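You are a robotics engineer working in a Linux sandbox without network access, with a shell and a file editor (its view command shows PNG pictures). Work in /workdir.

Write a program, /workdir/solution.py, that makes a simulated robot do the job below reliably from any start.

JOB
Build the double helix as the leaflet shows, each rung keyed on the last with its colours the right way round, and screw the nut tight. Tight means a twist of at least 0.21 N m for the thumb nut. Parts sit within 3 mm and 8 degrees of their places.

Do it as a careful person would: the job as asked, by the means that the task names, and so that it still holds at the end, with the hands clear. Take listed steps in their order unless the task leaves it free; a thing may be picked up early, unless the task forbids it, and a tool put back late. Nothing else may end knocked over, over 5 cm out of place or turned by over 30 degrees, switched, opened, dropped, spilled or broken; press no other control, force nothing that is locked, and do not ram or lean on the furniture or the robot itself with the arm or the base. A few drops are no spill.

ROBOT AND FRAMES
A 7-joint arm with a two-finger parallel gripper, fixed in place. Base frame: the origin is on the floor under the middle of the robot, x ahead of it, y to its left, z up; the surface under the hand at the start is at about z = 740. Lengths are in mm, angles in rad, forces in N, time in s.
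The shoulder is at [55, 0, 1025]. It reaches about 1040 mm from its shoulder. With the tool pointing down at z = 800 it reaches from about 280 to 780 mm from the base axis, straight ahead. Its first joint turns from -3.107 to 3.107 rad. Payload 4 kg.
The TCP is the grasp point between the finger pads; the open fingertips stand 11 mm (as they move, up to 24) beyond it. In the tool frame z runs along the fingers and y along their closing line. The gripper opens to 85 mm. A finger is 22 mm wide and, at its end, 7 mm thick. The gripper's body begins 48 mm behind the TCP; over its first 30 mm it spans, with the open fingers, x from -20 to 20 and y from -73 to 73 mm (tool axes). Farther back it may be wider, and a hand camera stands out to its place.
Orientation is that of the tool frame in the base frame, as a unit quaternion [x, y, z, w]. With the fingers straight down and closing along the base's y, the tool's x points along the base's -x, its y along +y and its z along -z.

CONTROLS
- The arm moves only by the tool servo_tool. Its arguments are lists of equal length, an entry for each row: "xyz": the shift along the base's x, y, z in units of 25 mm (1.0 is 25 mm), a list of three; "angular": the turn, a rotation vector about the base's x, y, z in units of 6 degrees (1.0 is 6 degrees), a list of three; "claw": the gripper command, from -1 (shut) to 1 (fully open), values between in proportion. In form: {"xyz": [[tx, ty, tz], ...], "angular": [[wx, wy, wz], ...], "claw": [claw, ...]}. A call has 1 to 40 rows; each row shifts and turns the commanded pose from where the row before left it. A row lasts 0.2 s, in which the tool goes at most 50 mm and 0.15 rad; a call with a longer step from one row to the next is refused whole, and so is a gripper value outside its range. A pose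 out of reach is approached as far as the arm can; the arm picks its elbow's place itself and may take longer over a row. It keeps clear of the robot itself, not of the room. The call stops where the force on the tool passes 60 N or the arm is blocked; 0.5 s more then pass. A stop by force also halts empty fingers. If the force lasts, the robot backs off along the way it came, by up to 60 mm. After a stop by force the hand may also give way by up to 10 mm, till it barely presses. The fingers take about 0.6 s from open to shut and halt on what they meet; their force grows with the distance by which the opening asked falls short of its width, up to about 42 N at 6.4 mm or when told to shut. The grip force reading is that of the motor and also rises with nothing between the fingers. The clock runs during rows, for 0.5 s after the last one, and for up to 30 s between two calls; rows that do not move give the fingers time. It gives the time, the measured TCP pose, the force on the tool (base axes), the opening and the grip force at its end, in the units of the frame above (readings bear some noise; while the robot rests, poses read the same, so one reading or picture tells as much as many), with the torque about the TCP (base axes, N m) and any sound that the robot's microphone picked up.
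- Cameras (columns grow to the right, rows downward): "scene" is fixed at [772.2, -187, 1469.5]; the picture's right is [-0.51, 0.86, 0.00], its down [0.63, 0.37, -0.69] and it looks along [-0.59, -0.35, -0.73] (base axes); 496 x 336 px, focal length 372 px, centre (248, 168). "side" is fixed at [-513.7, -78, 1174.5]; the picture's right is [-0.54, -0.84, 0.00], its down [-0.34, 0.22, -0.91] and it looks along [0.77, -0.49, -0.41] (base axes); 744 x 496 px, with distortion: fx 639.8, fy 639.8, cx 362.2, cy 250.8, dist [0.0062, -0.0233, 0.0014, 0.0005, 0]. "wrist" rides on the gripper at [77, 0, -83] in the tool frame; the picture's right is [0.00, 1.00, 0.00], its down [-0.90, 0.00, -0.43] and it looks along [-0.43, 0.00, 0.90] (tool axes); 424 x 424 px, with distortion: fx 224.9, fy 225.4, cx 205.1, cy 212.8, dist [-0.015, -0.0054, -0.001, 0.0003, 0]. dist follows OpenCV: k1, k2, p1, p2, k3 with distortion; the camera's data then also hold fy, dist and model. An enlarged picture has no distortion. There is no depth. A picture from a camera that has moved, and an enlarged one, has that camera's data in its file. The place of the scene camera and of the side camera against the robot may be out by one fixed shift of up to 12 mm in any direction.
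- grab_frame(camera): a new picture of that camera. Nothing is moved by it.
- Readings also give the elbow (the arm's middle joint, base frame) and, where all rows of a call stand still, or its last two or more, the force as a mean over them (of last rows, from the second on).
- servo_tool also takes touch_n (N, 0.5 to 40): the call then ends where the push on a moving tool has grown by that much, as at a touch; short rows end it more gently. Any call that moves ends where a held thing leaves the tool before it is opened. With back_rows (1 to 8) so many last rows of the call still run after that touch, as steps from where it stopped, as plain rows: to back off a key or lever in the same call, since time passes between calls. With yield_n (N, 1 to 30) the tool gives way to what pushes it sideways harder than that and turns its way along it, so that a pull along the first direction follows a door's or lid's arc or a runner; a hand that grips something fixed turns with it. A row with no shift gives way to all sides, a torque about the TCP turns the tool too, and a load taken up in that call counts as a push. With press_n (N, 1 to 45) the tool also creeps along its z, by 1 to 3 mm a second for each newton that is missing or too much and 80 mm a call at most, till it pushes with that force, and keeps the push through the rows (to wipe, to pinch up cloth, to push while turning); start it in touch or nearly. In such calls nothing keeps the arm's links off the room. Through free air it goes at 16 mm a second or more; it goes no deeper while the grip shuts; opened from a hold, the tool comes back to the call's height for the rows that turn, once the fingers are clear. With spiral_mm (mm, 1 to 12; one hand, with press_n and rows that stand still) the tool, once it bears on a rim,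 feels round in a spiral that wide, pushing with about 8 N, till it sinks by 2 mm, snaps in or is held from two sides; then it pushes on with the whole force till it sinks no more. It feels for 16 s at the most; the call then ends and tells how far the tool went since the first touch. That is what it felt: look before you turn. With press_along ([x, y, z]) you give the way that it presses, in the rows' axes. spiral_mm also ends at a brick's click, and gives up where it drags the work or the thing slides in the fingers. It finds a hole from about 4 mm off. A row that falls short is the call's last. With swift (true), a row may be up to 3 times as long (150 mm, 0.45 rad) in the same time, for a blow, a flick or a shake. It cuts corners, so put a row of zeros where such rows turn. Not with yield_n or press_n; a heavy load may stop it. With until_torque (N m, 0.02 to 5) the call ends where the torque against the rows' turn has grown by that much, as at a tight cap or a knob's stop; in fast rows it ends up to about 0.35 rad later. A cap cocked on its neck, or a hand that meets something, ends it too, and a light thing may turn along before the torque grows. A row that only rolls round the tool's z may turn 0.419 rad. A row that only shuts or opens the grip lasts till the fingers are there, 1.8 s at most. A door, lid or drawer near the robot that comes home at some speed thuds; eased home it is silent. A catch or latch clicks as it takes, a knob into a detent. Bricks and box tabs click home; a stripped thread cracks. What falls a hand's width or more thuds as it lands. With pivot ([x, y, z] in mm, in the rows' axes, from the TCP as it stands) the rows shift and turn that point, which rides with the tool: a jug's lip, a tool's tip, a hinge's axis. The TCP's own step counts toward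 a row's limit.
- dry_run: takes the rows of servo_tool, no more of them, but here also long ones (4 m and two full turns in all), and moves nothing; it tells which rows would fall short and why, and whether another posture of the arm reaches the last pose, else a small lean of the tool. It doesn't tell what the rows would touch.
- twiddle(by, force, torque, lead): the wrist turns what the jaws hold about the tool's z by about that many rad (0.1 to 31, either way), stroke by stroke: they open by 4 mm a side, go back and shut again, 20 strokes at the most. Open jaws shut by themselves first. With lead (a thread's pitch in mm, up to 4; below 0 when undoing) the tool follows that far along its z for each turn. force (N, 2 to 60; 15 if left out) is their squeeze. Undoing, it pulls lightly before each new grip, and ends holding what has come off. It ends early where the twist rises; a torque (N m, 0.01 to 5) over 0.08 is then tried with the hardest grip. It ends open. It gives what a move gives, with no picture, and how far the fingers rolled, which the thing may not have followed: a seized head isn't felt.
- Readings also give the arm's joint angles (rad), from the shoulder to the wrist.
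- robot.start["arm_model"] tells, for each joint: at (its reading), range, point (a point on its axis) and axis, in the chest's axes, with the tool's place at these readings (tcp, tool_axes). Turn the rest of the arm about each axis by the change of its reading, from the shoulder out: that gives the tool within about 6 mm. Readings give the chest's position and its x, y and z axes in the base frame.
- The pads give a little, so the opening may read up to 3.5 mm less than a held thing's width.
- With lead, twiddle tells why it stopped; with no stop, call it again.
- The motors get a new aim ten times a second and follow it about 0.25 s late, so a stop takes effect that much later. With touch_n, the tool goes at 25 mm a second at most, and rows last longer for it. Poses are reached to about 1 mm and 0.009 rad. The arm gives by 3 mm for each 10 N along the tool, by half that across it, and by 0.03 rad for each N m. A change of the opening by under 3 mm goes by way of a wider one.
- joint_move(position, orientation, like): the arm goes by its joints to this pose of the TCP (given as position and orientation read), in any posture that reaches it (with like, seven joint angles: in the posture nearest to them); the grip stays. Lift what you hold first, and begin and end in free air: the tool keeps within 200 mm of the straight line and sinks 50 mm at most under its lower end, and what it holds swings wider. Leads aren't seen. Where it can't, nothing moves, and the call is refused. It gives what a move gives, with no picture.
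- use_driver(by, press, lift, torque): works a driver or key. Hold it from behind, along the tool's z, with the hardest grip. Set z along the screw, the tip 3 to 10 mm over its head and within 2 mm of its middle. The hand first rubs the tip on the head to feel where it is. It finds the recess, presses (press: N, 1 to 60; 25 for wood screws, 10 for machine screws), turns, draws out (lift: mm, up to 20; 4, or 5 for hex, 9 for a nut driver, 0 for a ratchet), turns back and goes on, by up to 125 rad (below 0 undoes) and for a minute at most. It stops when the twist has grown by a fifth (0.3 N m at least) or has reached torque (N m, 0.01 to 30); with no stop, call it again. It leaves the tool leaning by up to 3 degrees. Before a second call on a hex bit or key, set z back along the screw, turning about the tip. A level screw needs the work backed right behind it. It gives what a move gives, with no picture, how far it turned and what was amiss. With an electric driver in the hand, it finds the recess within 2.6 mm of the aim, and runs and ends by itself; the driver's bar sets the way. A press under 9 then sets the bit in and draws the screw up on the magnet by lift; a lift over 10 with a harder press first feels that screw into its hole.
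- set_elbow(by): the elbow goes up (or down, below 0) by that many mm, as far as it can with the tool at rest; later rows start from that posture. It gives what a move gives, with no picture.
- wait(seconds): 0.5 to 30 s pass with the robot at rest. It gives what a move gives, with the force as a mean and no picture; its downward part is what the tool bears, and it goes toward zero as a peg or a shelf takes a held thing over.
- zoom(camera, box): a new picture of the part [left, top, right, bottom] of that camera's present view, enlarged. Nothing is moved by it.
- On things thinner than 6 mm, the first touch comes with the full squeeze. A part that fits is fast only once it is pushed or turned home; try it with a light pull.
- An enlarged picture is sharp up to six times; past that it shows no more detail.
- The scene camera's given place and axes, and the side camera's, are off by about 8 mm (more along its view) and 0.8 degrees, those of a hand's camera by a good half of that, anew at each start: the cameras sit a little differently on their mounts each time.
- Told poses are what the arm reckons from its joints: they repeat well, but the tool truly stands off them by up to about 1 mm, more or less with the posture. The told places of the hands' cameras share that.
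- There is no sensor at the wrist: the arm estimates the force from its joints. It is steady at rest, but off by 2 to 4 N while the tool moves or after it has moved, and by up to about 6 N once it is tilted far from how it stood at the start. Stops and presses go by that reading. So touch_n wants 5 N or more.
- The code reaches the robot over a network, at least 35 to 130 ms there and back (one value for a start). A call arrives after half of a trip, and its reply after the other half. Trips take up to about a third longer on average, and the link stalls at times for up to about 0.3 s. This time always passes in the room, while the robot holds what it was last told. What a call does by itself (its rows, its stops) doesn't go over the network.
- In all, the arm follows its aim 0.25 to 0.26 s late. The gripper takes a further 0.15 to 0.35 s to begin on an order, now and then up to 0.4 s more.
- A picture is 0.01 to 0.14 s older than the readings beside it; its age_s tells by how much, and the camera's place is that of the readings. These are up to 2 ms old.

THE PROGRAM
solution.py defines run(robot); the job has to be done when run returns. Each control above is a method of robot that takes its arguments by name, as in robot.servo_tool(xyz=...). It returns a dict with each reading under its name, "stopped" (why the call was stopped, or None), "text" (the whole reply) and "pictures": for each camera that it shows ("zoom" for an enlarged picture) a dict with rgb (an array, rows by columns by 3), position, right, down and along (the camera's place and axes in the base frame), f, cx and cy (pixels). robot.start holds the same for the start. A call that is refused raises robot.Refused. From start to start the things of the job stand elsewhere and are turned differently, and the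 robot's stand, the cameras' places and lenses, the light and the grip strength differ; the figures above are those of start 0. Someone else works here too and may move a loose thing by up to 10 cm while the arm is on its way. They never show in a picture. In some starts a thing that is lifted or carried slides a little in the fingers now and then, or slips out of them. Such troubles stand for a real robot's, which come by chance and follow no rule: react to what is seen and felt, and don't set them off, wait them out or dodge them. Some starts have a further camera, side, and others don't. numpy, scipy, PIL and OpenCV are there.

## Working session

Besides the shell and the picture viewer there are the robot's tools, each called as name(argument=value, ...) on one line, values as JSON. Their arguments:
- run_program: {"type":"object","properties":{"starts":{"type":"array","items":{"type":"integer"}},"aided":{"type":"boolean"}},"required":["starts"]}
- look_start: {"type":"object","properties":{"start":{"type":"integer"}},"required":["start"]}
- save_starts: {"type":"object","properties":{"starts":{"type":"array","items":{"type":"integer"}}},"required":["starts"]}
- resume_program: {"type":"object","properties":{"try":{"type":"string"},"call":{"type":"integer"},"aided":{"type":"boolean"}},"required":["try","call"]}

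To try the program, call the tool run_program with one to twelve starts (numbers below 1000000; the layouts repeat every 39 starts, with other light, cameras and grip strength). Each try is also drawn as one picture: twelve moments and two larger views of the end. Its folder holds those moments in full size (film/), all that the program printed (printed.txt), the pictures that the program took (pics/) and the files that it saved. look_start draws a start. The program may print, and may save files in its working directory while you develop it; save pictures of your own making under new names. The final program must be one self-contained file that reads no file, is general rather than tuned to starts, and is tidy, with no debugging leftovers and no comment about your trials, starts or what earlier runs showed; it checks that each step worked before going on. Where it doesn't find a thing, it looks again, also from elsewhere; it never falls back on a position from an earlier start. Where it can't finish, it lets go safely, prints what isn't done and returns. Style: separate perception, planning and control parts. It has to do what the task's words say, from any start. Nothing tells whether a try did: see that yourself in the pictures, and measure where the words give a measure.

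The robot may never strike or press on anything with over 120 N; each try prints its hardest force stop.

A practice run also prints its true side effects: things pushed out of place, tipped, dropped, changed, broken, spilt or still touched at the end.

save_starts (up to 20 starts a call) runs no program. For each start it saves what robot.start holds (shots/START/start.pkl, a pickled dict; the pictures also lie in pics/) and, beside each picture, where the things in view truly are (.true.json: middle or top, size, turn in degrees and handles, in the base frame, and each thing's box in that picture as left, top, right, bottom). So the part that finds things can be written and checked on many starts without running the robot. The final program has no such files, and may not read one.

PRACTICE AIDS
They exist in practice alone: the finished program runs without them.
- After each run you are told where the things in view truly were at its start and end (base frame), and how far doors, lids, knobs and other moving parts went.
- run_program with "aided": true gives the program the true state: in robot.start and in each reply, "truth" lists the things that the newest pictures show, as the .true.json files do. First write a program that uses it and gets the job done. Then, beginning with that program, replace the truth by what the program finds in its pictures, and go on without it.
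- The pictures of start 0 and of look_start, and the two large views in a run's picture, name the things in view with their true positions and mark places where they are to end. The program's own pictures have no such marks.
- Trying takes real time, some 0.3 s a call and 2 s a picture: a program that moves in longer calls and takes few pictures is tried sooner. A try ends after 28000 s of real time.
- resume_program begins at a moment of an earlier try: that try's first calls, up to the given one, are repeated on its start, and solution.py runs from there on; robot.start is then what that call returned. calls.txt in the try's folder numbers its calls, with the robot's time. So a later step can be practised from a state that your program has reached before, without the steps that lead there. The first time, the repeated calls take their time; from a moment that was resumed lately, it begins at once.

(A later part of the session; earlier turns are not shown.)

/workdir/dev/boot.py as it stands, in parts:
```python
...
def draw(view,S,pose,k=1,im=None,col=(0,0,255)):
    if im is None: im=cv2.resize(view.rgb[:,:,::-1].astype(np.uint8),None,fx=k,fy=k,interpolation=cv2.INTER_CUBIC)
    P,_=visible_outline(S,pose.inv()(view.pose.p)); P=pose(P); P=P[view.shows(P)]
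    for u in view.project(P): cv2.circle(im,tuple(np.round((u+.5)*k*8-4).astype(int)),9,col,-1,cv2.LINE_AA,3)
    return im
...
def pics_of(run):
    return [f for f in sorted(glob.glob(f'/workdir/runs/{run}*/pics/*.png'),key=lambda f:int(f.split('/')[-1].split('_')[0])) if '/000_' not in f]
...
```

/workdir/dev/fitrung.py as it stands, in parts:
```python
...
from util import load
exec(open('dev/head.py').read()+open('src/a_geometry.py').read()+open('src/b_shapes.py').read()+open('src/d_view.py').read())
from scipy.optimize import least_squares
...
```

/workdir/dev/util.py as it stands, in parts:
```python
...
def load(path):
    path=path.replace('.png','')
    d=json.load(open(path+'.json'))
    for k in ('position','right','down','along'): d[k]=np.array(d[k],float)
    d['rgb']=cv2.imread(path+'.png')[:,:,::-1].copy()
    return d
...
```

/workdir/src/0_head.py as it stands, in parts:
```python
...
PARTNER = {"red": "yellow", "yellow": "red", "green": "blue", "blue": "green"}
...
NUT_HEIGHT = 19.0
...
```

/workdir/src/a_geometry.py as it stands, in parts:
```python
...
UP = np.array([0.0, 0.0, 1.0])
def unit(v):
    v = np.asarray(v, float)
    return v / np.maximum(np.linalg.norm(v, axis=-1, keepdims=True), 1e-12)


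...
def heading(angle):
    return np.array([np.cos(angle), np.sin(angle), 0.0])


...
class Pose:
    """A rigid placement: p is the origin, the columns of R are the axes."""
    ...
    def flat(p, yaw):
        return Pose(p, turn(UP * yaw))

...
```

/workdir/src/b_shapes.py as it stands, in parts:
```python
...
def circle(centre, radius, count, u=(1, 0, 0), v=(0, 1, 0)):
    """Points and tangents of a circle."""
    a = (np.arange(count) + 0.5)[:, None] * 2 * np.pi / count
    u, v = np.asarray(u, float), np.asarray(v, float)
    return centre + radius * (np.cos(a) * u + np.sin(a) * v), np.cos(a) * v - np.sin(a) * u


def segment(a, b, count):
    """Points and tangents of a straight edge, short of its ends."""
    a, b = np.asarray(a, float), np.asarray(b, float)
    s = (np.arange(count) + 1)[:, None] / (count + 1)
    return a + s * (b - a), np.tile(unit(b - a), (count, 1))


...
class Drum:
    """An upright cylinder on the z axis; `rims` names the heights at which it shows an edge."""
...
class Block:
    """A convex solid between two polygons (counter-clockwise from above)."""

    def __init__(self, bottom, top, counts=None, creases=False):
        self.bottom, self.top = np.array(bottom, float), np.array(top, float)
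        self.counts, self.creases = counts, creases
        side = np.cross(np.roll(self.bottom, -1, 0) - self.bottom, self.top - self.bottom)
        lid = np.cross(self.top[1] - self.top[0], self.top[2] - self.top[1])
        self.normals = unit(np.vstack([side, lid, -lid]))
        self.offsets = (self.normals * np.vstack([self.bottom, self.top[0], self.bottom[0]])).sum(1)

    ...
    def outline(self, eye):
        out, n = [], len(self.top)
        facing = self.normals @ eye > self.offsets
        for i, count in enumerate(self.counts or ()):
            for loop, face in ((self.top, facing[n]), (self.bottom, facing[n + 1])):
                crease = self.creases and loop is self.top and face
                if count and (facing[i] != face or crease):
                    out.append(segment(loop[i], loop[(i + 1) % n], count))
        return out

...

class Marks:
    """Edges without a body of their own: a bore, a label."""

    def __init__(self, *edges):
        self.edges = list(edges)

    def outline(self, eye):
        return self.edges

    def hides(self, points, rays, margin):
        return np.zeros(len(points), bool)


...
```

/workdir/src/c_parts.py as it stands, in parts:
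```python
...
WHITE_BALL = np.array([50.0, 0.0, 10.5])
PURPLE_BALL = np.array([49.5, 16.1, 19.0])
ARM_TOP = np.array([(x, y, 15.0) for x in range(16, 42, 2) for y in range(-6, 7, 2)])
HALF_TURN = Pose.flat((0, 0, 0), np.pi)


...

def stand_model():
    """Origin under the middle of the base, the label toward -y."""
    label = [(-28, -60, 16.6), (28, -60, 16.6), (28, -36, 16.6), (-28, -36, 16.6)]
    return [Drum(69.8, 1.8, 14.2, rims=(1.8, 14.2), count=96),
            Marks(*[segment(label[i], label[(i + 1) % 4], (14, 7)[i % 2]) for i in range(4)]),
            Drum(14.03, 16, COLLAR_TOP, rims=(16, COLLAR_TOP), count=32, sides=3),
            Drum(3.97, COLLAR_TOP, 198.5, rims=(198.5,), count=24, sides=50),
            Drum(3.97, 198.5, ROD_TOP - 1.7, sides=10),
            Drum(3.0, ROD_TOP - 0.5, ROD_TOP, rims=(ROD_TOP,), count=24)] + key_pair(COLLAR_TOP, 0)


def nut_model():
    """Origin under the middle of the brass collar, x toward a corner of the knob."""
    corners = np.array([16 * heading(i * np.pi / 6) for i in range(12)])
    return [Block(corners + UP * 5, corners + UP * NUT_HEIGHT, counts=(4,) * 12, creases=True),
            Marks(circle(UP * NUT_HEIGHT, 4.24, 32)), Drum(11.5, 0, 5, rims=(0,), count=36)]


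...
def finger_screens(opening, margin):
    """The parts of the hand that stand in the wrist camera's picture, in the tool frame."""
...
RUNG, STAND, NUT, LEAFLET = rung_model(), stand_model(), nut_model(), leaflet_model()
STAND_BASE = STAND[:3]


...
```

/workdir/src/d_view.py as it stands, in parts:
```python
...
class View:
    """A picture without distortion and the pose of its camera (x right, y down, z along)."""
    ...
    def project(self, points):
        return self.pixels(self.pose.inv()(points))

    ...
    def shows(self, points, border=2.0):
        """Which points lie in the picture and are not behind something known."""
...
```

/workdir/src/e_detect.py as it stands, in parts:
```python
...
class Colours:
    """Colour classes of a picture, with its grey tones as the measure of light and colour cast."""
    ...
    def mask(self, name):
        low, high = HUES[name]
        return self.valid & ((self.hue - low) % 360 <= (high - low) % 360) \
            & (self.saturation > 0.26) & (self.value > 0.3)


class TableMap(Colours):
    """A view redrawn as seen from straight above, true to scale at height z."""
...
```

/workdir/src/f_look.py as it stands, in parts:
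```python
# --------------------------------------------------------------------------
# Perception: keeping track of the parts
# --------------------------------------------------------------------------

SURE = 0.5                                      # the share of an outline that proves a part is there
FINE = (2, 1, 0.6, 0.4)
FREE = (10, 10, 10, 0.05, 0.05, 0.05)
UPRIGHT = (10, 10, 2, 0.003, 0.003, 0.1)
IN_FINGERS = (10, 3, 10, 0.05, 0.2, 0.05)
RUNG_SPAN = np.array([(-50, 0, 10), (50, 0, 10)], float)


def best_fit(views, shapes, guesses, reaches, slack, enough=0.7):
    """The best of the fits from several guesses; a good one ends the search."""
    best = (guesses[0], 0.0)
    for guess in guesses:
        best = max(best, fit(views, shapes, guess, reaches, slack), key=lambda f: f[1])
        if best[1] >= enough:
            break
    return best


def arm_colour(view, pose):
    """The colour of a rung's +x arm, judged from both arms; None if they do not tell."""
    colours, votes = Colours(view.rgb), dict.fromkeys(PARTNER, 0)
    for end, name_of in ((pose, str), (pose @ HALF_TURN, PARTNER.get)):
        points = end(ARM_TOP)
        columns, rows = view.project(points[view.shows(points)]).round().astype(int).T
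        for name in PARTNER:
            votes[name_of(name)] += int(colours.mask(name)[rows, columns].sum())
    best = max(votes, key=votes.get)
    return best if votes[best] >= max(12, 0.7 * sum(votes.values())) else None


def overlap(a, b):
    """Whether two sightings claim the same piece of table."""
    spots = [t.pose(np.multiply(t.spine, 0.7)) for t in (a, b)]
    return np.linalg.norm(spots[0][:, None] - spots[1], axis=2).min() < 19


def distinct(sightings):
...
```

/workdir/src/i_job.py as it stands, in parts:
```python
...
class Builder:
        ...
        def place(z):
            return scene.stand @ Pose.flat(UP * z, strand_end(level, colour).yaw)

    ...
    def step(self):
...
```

View /workdir/dev/a.png

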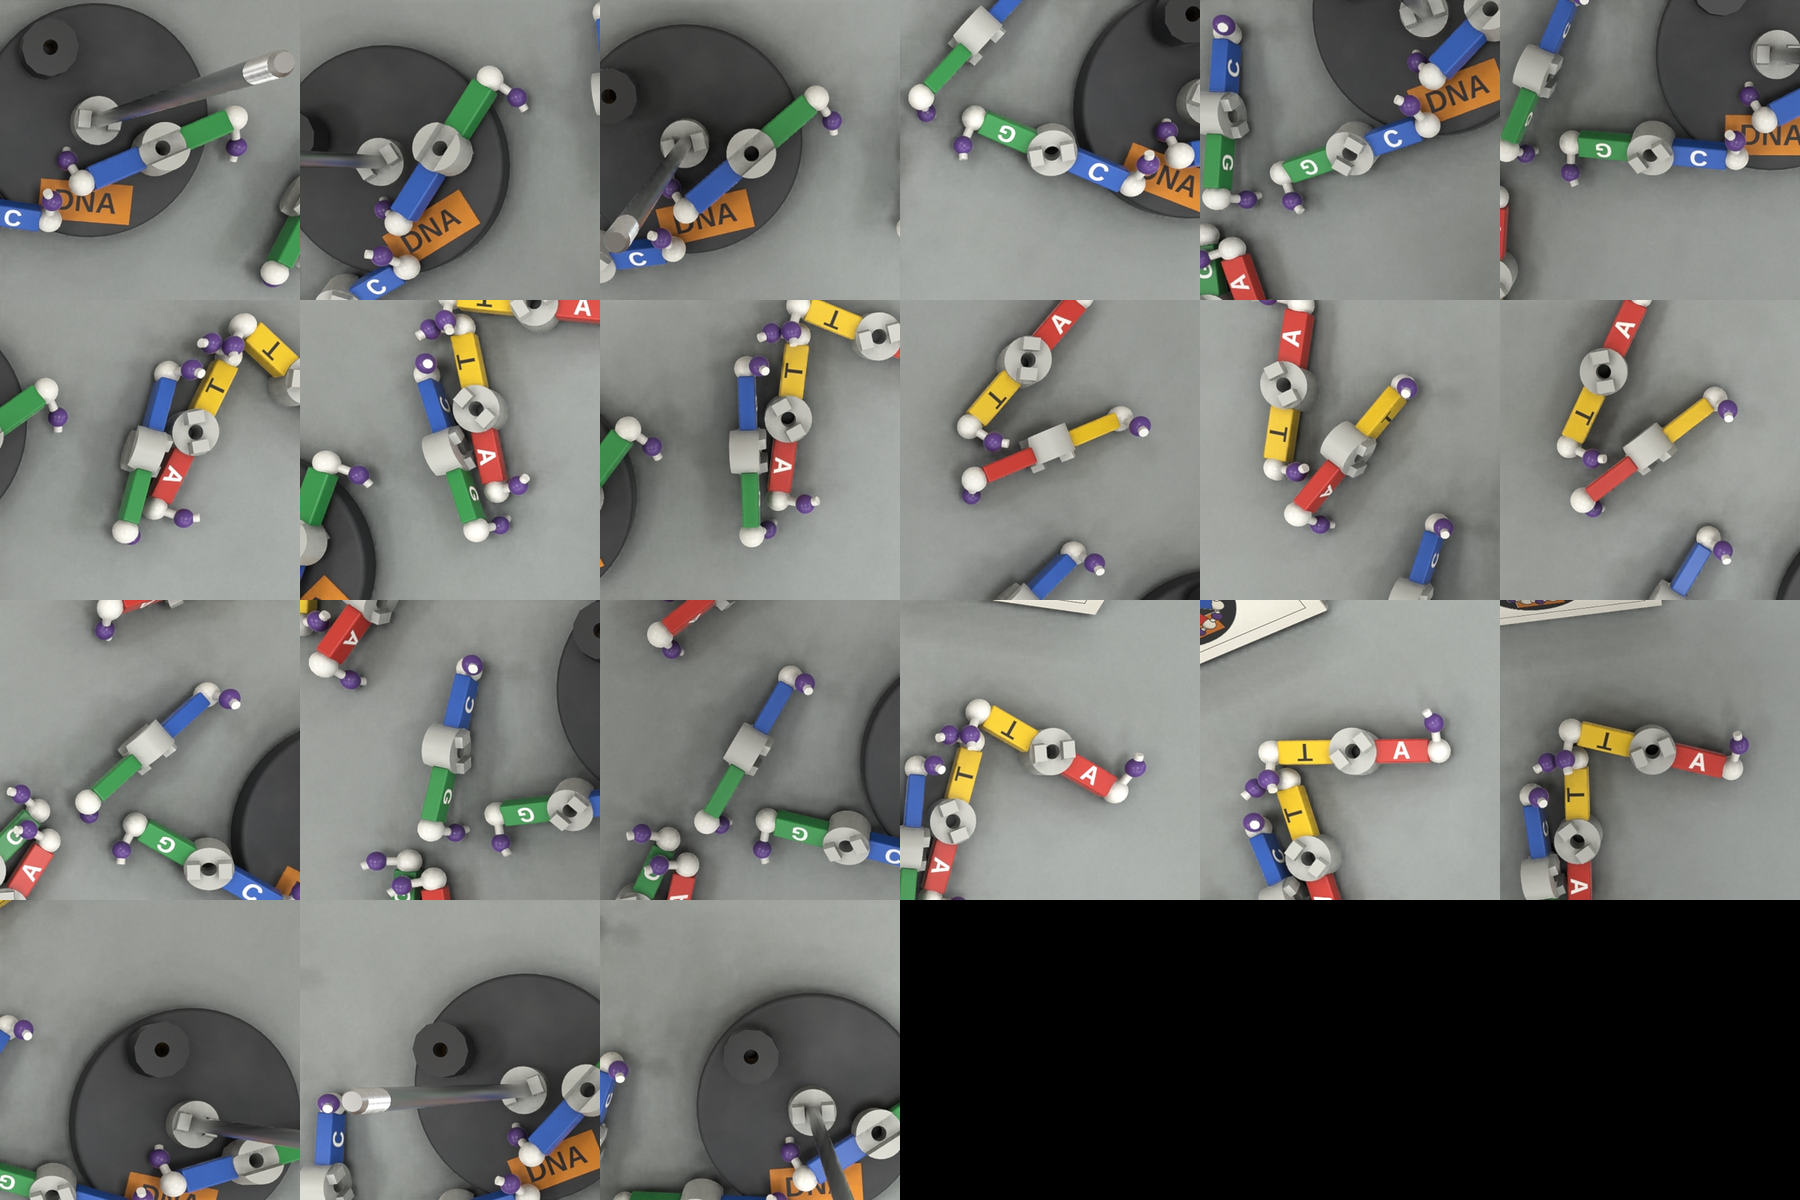

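```bash
cd /workdir && cp -r src src_before_fallen && python3 - <<'E'
import re
def sub(f,a,b,n=1):
    s=open(f).read(); assert s.count(a)>=1,(f,a); open(f,'w').write(s.replace(a,b) if n==0 else s.replace(a,b,n))
# shapes
sub('src/b_shapes.py','''    def __init__(self, bottom, top, counts=None, creases=False):
        self.bottom, self.top = np.array(bottom, float), np.array(top, float)
        self.counts, self.creases = counts, creases''','''    def __init__(self, bottom, top, counts=None, creases=False, sides=0):
        self.bottom, self.top = np.array(bottom, float), np.array(top, float)
        self.counts, self.creases, self.sides = counts, creases, sides''')
sub('src/b_shapes.py','''                crease = self.creases and loop is self.top and face
                if count and (facing[i] != face or crease):
                    out.append(segment(loop[i], loop[(i + 1) % n], count))
''','''                if count and (facing[i] != face or (self.creases and face)):
                    out.append(segment(loop[i], loop[(i + 1) % n], count))
            if self.sides and facing[i] != facing[(i - 1) % n]:
                out.append(segment(self.bottom[i], self.top[i], self.sides))
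''')
sub('src/b_shapes.py','''class Marks:''','''class Cluster:
    """A body of many spheres, given as rows of centre and radius."""

    def __init__(self, spheres):
        spheres = np.array(spheres, float)
        self.centres, self.radii = spheres[:, :3], spheres[:, 3]

    def distance(self, points):
        return (np.linalg.norm(points[:, None] - self.centres, axis=2) - self.radii).min(1)

    def extent(self, directions):
        """How far the body reaches along each direction."""
        return (directions @ self.centres.T + self.radii).max(-1)


class Marks:''')
# parts
sub('src/c_parts.py','''HALF_TURN = Pose.flat((0, 0, 0), np.pi)
''','''PURPLE_CORE = PURPLE_BALL + 2.4 * np.array(list(itertools.product((-1, 0, 1), repeat=3)))
HALF_TURN = Pose.flat((0, 0, 0), np.pi)


def rolled(angle):
    """A rung's turn about the middle line of its arms."""
    return Pose.step((0, 0, WHITE_BALL[2], angle, 0, 0)) @ Pose(-UP * WHITE_BALL[2])
''')
sub('src/c_parts.py','''def stand_model():''','''def rung_underside():
    """The edges that a rung shows besides when it does not lie upright: the hub's lower rim and its slot."""
    return [Marks(circle(np.zeros(3), 14.03, 40), *[segment((-12, y, 0), (12, y, 0), 8) for y in (-6.4, 6.4)])]


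def stand_model():''')
sub('src/c_parts.py','''def nut_model():
    """Origin under the middle of the brass collar, x toward a corner of the knob."""
    corners = np.array([16 * heading(i * np.pi / 6) for i in range(12)])
    return [Block(corners + UP * 5, corners + UP * NUT_HEIGHT, counts=(4,) * 12, creases=True),
            Marks(circle(UP * NUT_HEIGHT, 4.24, 32)), Drum(11.5, 0, 5, rims=(0,), count=36)]
''','''def nut_model(sides=0):
    """Origin under the middle of the brass collar, x toward a corner of the knob."""
    corners = np.array([16 * heading(i * np.pi / 6) for i in range(12)])
    return [Block(corners + UP * 5, corners + UP * NUT_HEIGHT, counts=(4,) * 12, creases=True, sides=2 * sides),
            Marks(circle(UP * NUT_HEIGHT, 4.24, 32), circle(np.zeros(3), 4.24, 32)),
            Drum(11.5, 0, 5, rims=(0, 5), count=36, sides=sides)]
''')
sub('src/c_parts.py','''STAND_BASE = STAND[:3]
''','''STAND_BASE, FALLEN_RUNG, FALLEN_NUT = STAND[:3], RUNG + rung_underside(), nut_model(sides=4)
''')
open('src/e_fallen.py','w').write('''# --------------------------------------------------------------------------
# Perception: parts that have fallen and lie any way up
# --------------------------------------------------------------------------

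ANYHOW = (8, 8, 8, 0.4, 0.15, 0.15)             # slack of a part that may lie at any slant


def crossings(views, spots, table):
    """The points in space at which spots seen in two views, each given by a point on its line of sight, agree."""
    points = []
    for (first, these), (second, those) in itertools.combinations(zip(views, spots), 2):
        a, b = first.pose.p, second.pose.p
        for u, v in itertools.product(unit(np.reshape(these, (-1, 3)) - a), unit(np.reshape(those, (-1, 3)) - b)):
            s, t = np.linalg.lstsq(np.stack([u, -v], 1), b - a, rcond=None)[0]
            point, miss = (a + s * u + b + t * v) / 2, np.linalg.norm(a + s * u - b - t * v)
            if miss < 7 and 0 < point[2] - table < 130 and all(np.linalg.norm(point - p) > 5 for p in points):
                points.append(point)
    return points


def purple_share(view, colours, pose):
    """How much of the places of a rung's two purple balls is purple: this tells which way up it lies."""
    points = np.vstack([pose(PURPLE_CORE), (pose @ HALF_TURN)(PURPLE_CORE)])
    columns, rows = view.project(points[view.shows(points)]).round().astype(int).T
    return colours.mask("purple")[rows, columns].sum() / max(len(rows), 9)


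def find_fallen_rungs(views, table, centre, radius):
    """(colour, pose, confidence) of the rungs around a place. The arms give the line, the purple balls the roll."""
    charts, palettes = [TableMap(view, table + 16, centre, radius) for view in views], [Colours(v.rgb) for v in views]
    arms = {name: crossings(views, [chart.arms(name) for chart in charts], table) for name in PARTNER}

    def purple(pose):
        return np.mean([purple_share(view, colours, pose) for view, colours in zip(views, palettes)])

    found = []
    for colour in ("red", "green"):
        for a, b in itertools.product(arms[colour], arms[PARTNER[colour]]):
            middle, x = (a + b) / 2 - UP * 4, unit(a - b)
            if 46 < np.linalg.norm(a - b) < 74 and all(np.linalg.norm(p(UP * 10) - middle) > 8 for _, p, _ in found):
                y = unit(np.cross(UP, x))
                level = Pose(middle, np.stack([x, y, np.cross(x, y)], 1)) @ Pose(-UP * WHITE_BALL[2])
                guesses = sorted((level @ rolled(roll) for roll in np.arange(0, 2 * np.pi, 0.3)), key=purple)[:-5:-1]
                pose, q = best_fit(views, FALLEN_RUNG, guesses, (5, 4, 3, 2, 1.2, 0.8), ANYHOW)
                if q > SURE and purple(pose) > 0.2:
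                    found.append((colour, pose, q))
    return found
''')
# move best_fit / SURE to the view section
s=open('src/f_look.py').read()
i=s.index('def best_fit'); j=s.index('def arm_colour')
bf=s[i:j].rstrip()+'\n'
s=s[:i]+s[j:]
s=s.replace('SURE = 0.5                                      # the share of an outline that proves a part is there\n','')
open('src/f_look.py','w').write(s)
open('src/d_view.py','a').write('\n\n'+bf)
open('src/0_head.py','a').write('SURE = 0.5                  # the share of an outline that proves a part is there\n')
E
cat > dev/t6.py <<'E'
from boot import *
out=pickle.load(open('/workdir/runs/024_start5/odd.pkl','rb')); fs=pics_of('024')
def dec(x):
    if x[0]=='P': return Pose(x[1],x[2])
    if x[0]=='V': return View(load(fs[x[1]+2]),dec(x[2]),[(finger_screens(x[4],1),dec(x[3]))])
ims=[]
for k in range(0,18,3):
    t=out[k][0]; vs=[dec(o[2]) for o in out[k:k+3]]
    for use in (vs[:2],vs):
        t0=time.process_time(); f=find_fallen_rungs(use,740,np.array(t['centre']),130)
        print(t['centre'],t['yaw'],t['tilt'],len(use),'%.1fs'%(time.process_time()-t0),[(c,p(UP*12.5).round(1),round(np.degrees(p.yaw)),round(np.degrees(np.arccos(p.R[2,2]))),round(q,2)) for c,p,q in f])
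    im=None
    for c,p,q in f: im=draw(vs[0],FALLEN_RUNG,p,1,im)
    ims.append(im if im is not None else vs[0].rgb[:,:,::-1].astype(np.uint8))
cv2.imwrite('a.png',np.vstack([np.hstack(ims[:3]),np.hstack(ims[3:])]))
E
cd dev && python3 t6.py
```

```text
[411.0, -302.0, 765.0] -91.0 169 2 0.2s [('green', array([ 410.2, -301.5,  764.3]), -91, 169, 0.8)]
[411.0, -302.0, 765.0] -91.0 169 3 0.4s [('green', array([ 410.1, -301.5,  764.5]), -91, 168, 0.81)]
[423.0, -185.0, 757.0] 59.0 25 2 0.4s [('green', array([ 422.6, -185. ,  757.8]), 59, 25, 0.93), ('green', array([ 493.9, -149.3,  755.2]), 130, 86, 0.87)]
[423.0, -185.0, 757.0] 59.0 25 3 0.6s [('green', array([ 422.6, -185.1,  757.7]), 59, 25, 0.91), ('green', array([ 493.9, -149.3,  755.2]), 130, 86, 0.84)]
[343.0, -383.0, 755.0] 128.0 86 2 0.4s [('red', array([ 336.2, -411.2,  751.7]), 119, 0, 0.84), ('green', array([ 342. , -382.7,  753.8]), 128, 87, 0.81)]
[343.0, -383.0, 755.0] 128.0 86 3 0.6s [('red', array([ 336.1, -411.1,  751.8]), 119, 0, 0.86), ('green', array([ 342. , -382.7,  753.8]), 128, 87, 0.74)]
[592.0, -170.0, 755.0] 109.0 86 2 1.1s [('red', array([ 645.6, -157.9,  752. ]), -44, 0, 0.92), ('red', array([ 591.1, -170. ,  754.2]), 109, 86, 0.81)]
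[592.0, -170.0, 755.0] 109.0 86 3 1.6s [('red', array([ 645.6, -157.9,  752. ]), -44, 0, 0.88), ('red', array([ 591. , -170. ,  754.3]), 109, 86, 0.76)]
[494.0, -149.0, 755.0] 130.0 86 2 0.3s [('green', array([ 493.9, -149.3,  754.2]), 130, 86, 0.85)]
[494.0, -149.0, 755.0] 130.0 86 3 0.7s [('green', array([ 422.5, -185.3,  757. ]), 59, 25, 0.91), ('green', array([ 493.9, -149.3,  754.2]), 130, 86, 0.82)]
[323.0, -482.0, 753.0] -166.0 4 2 0.3s [('red', array([ 322.2, -481.8,  752.7]), -165, 4, 0.92)]
[323.0, -482.0, 753.0] -166.0 4 3 2.8s [('red', array([ 322.2, -481.7,  752.8]), -165, 4, 0.91), ('red', array([ 336. , -411.2,  752. ]), 119, 0, 0.85)]
```

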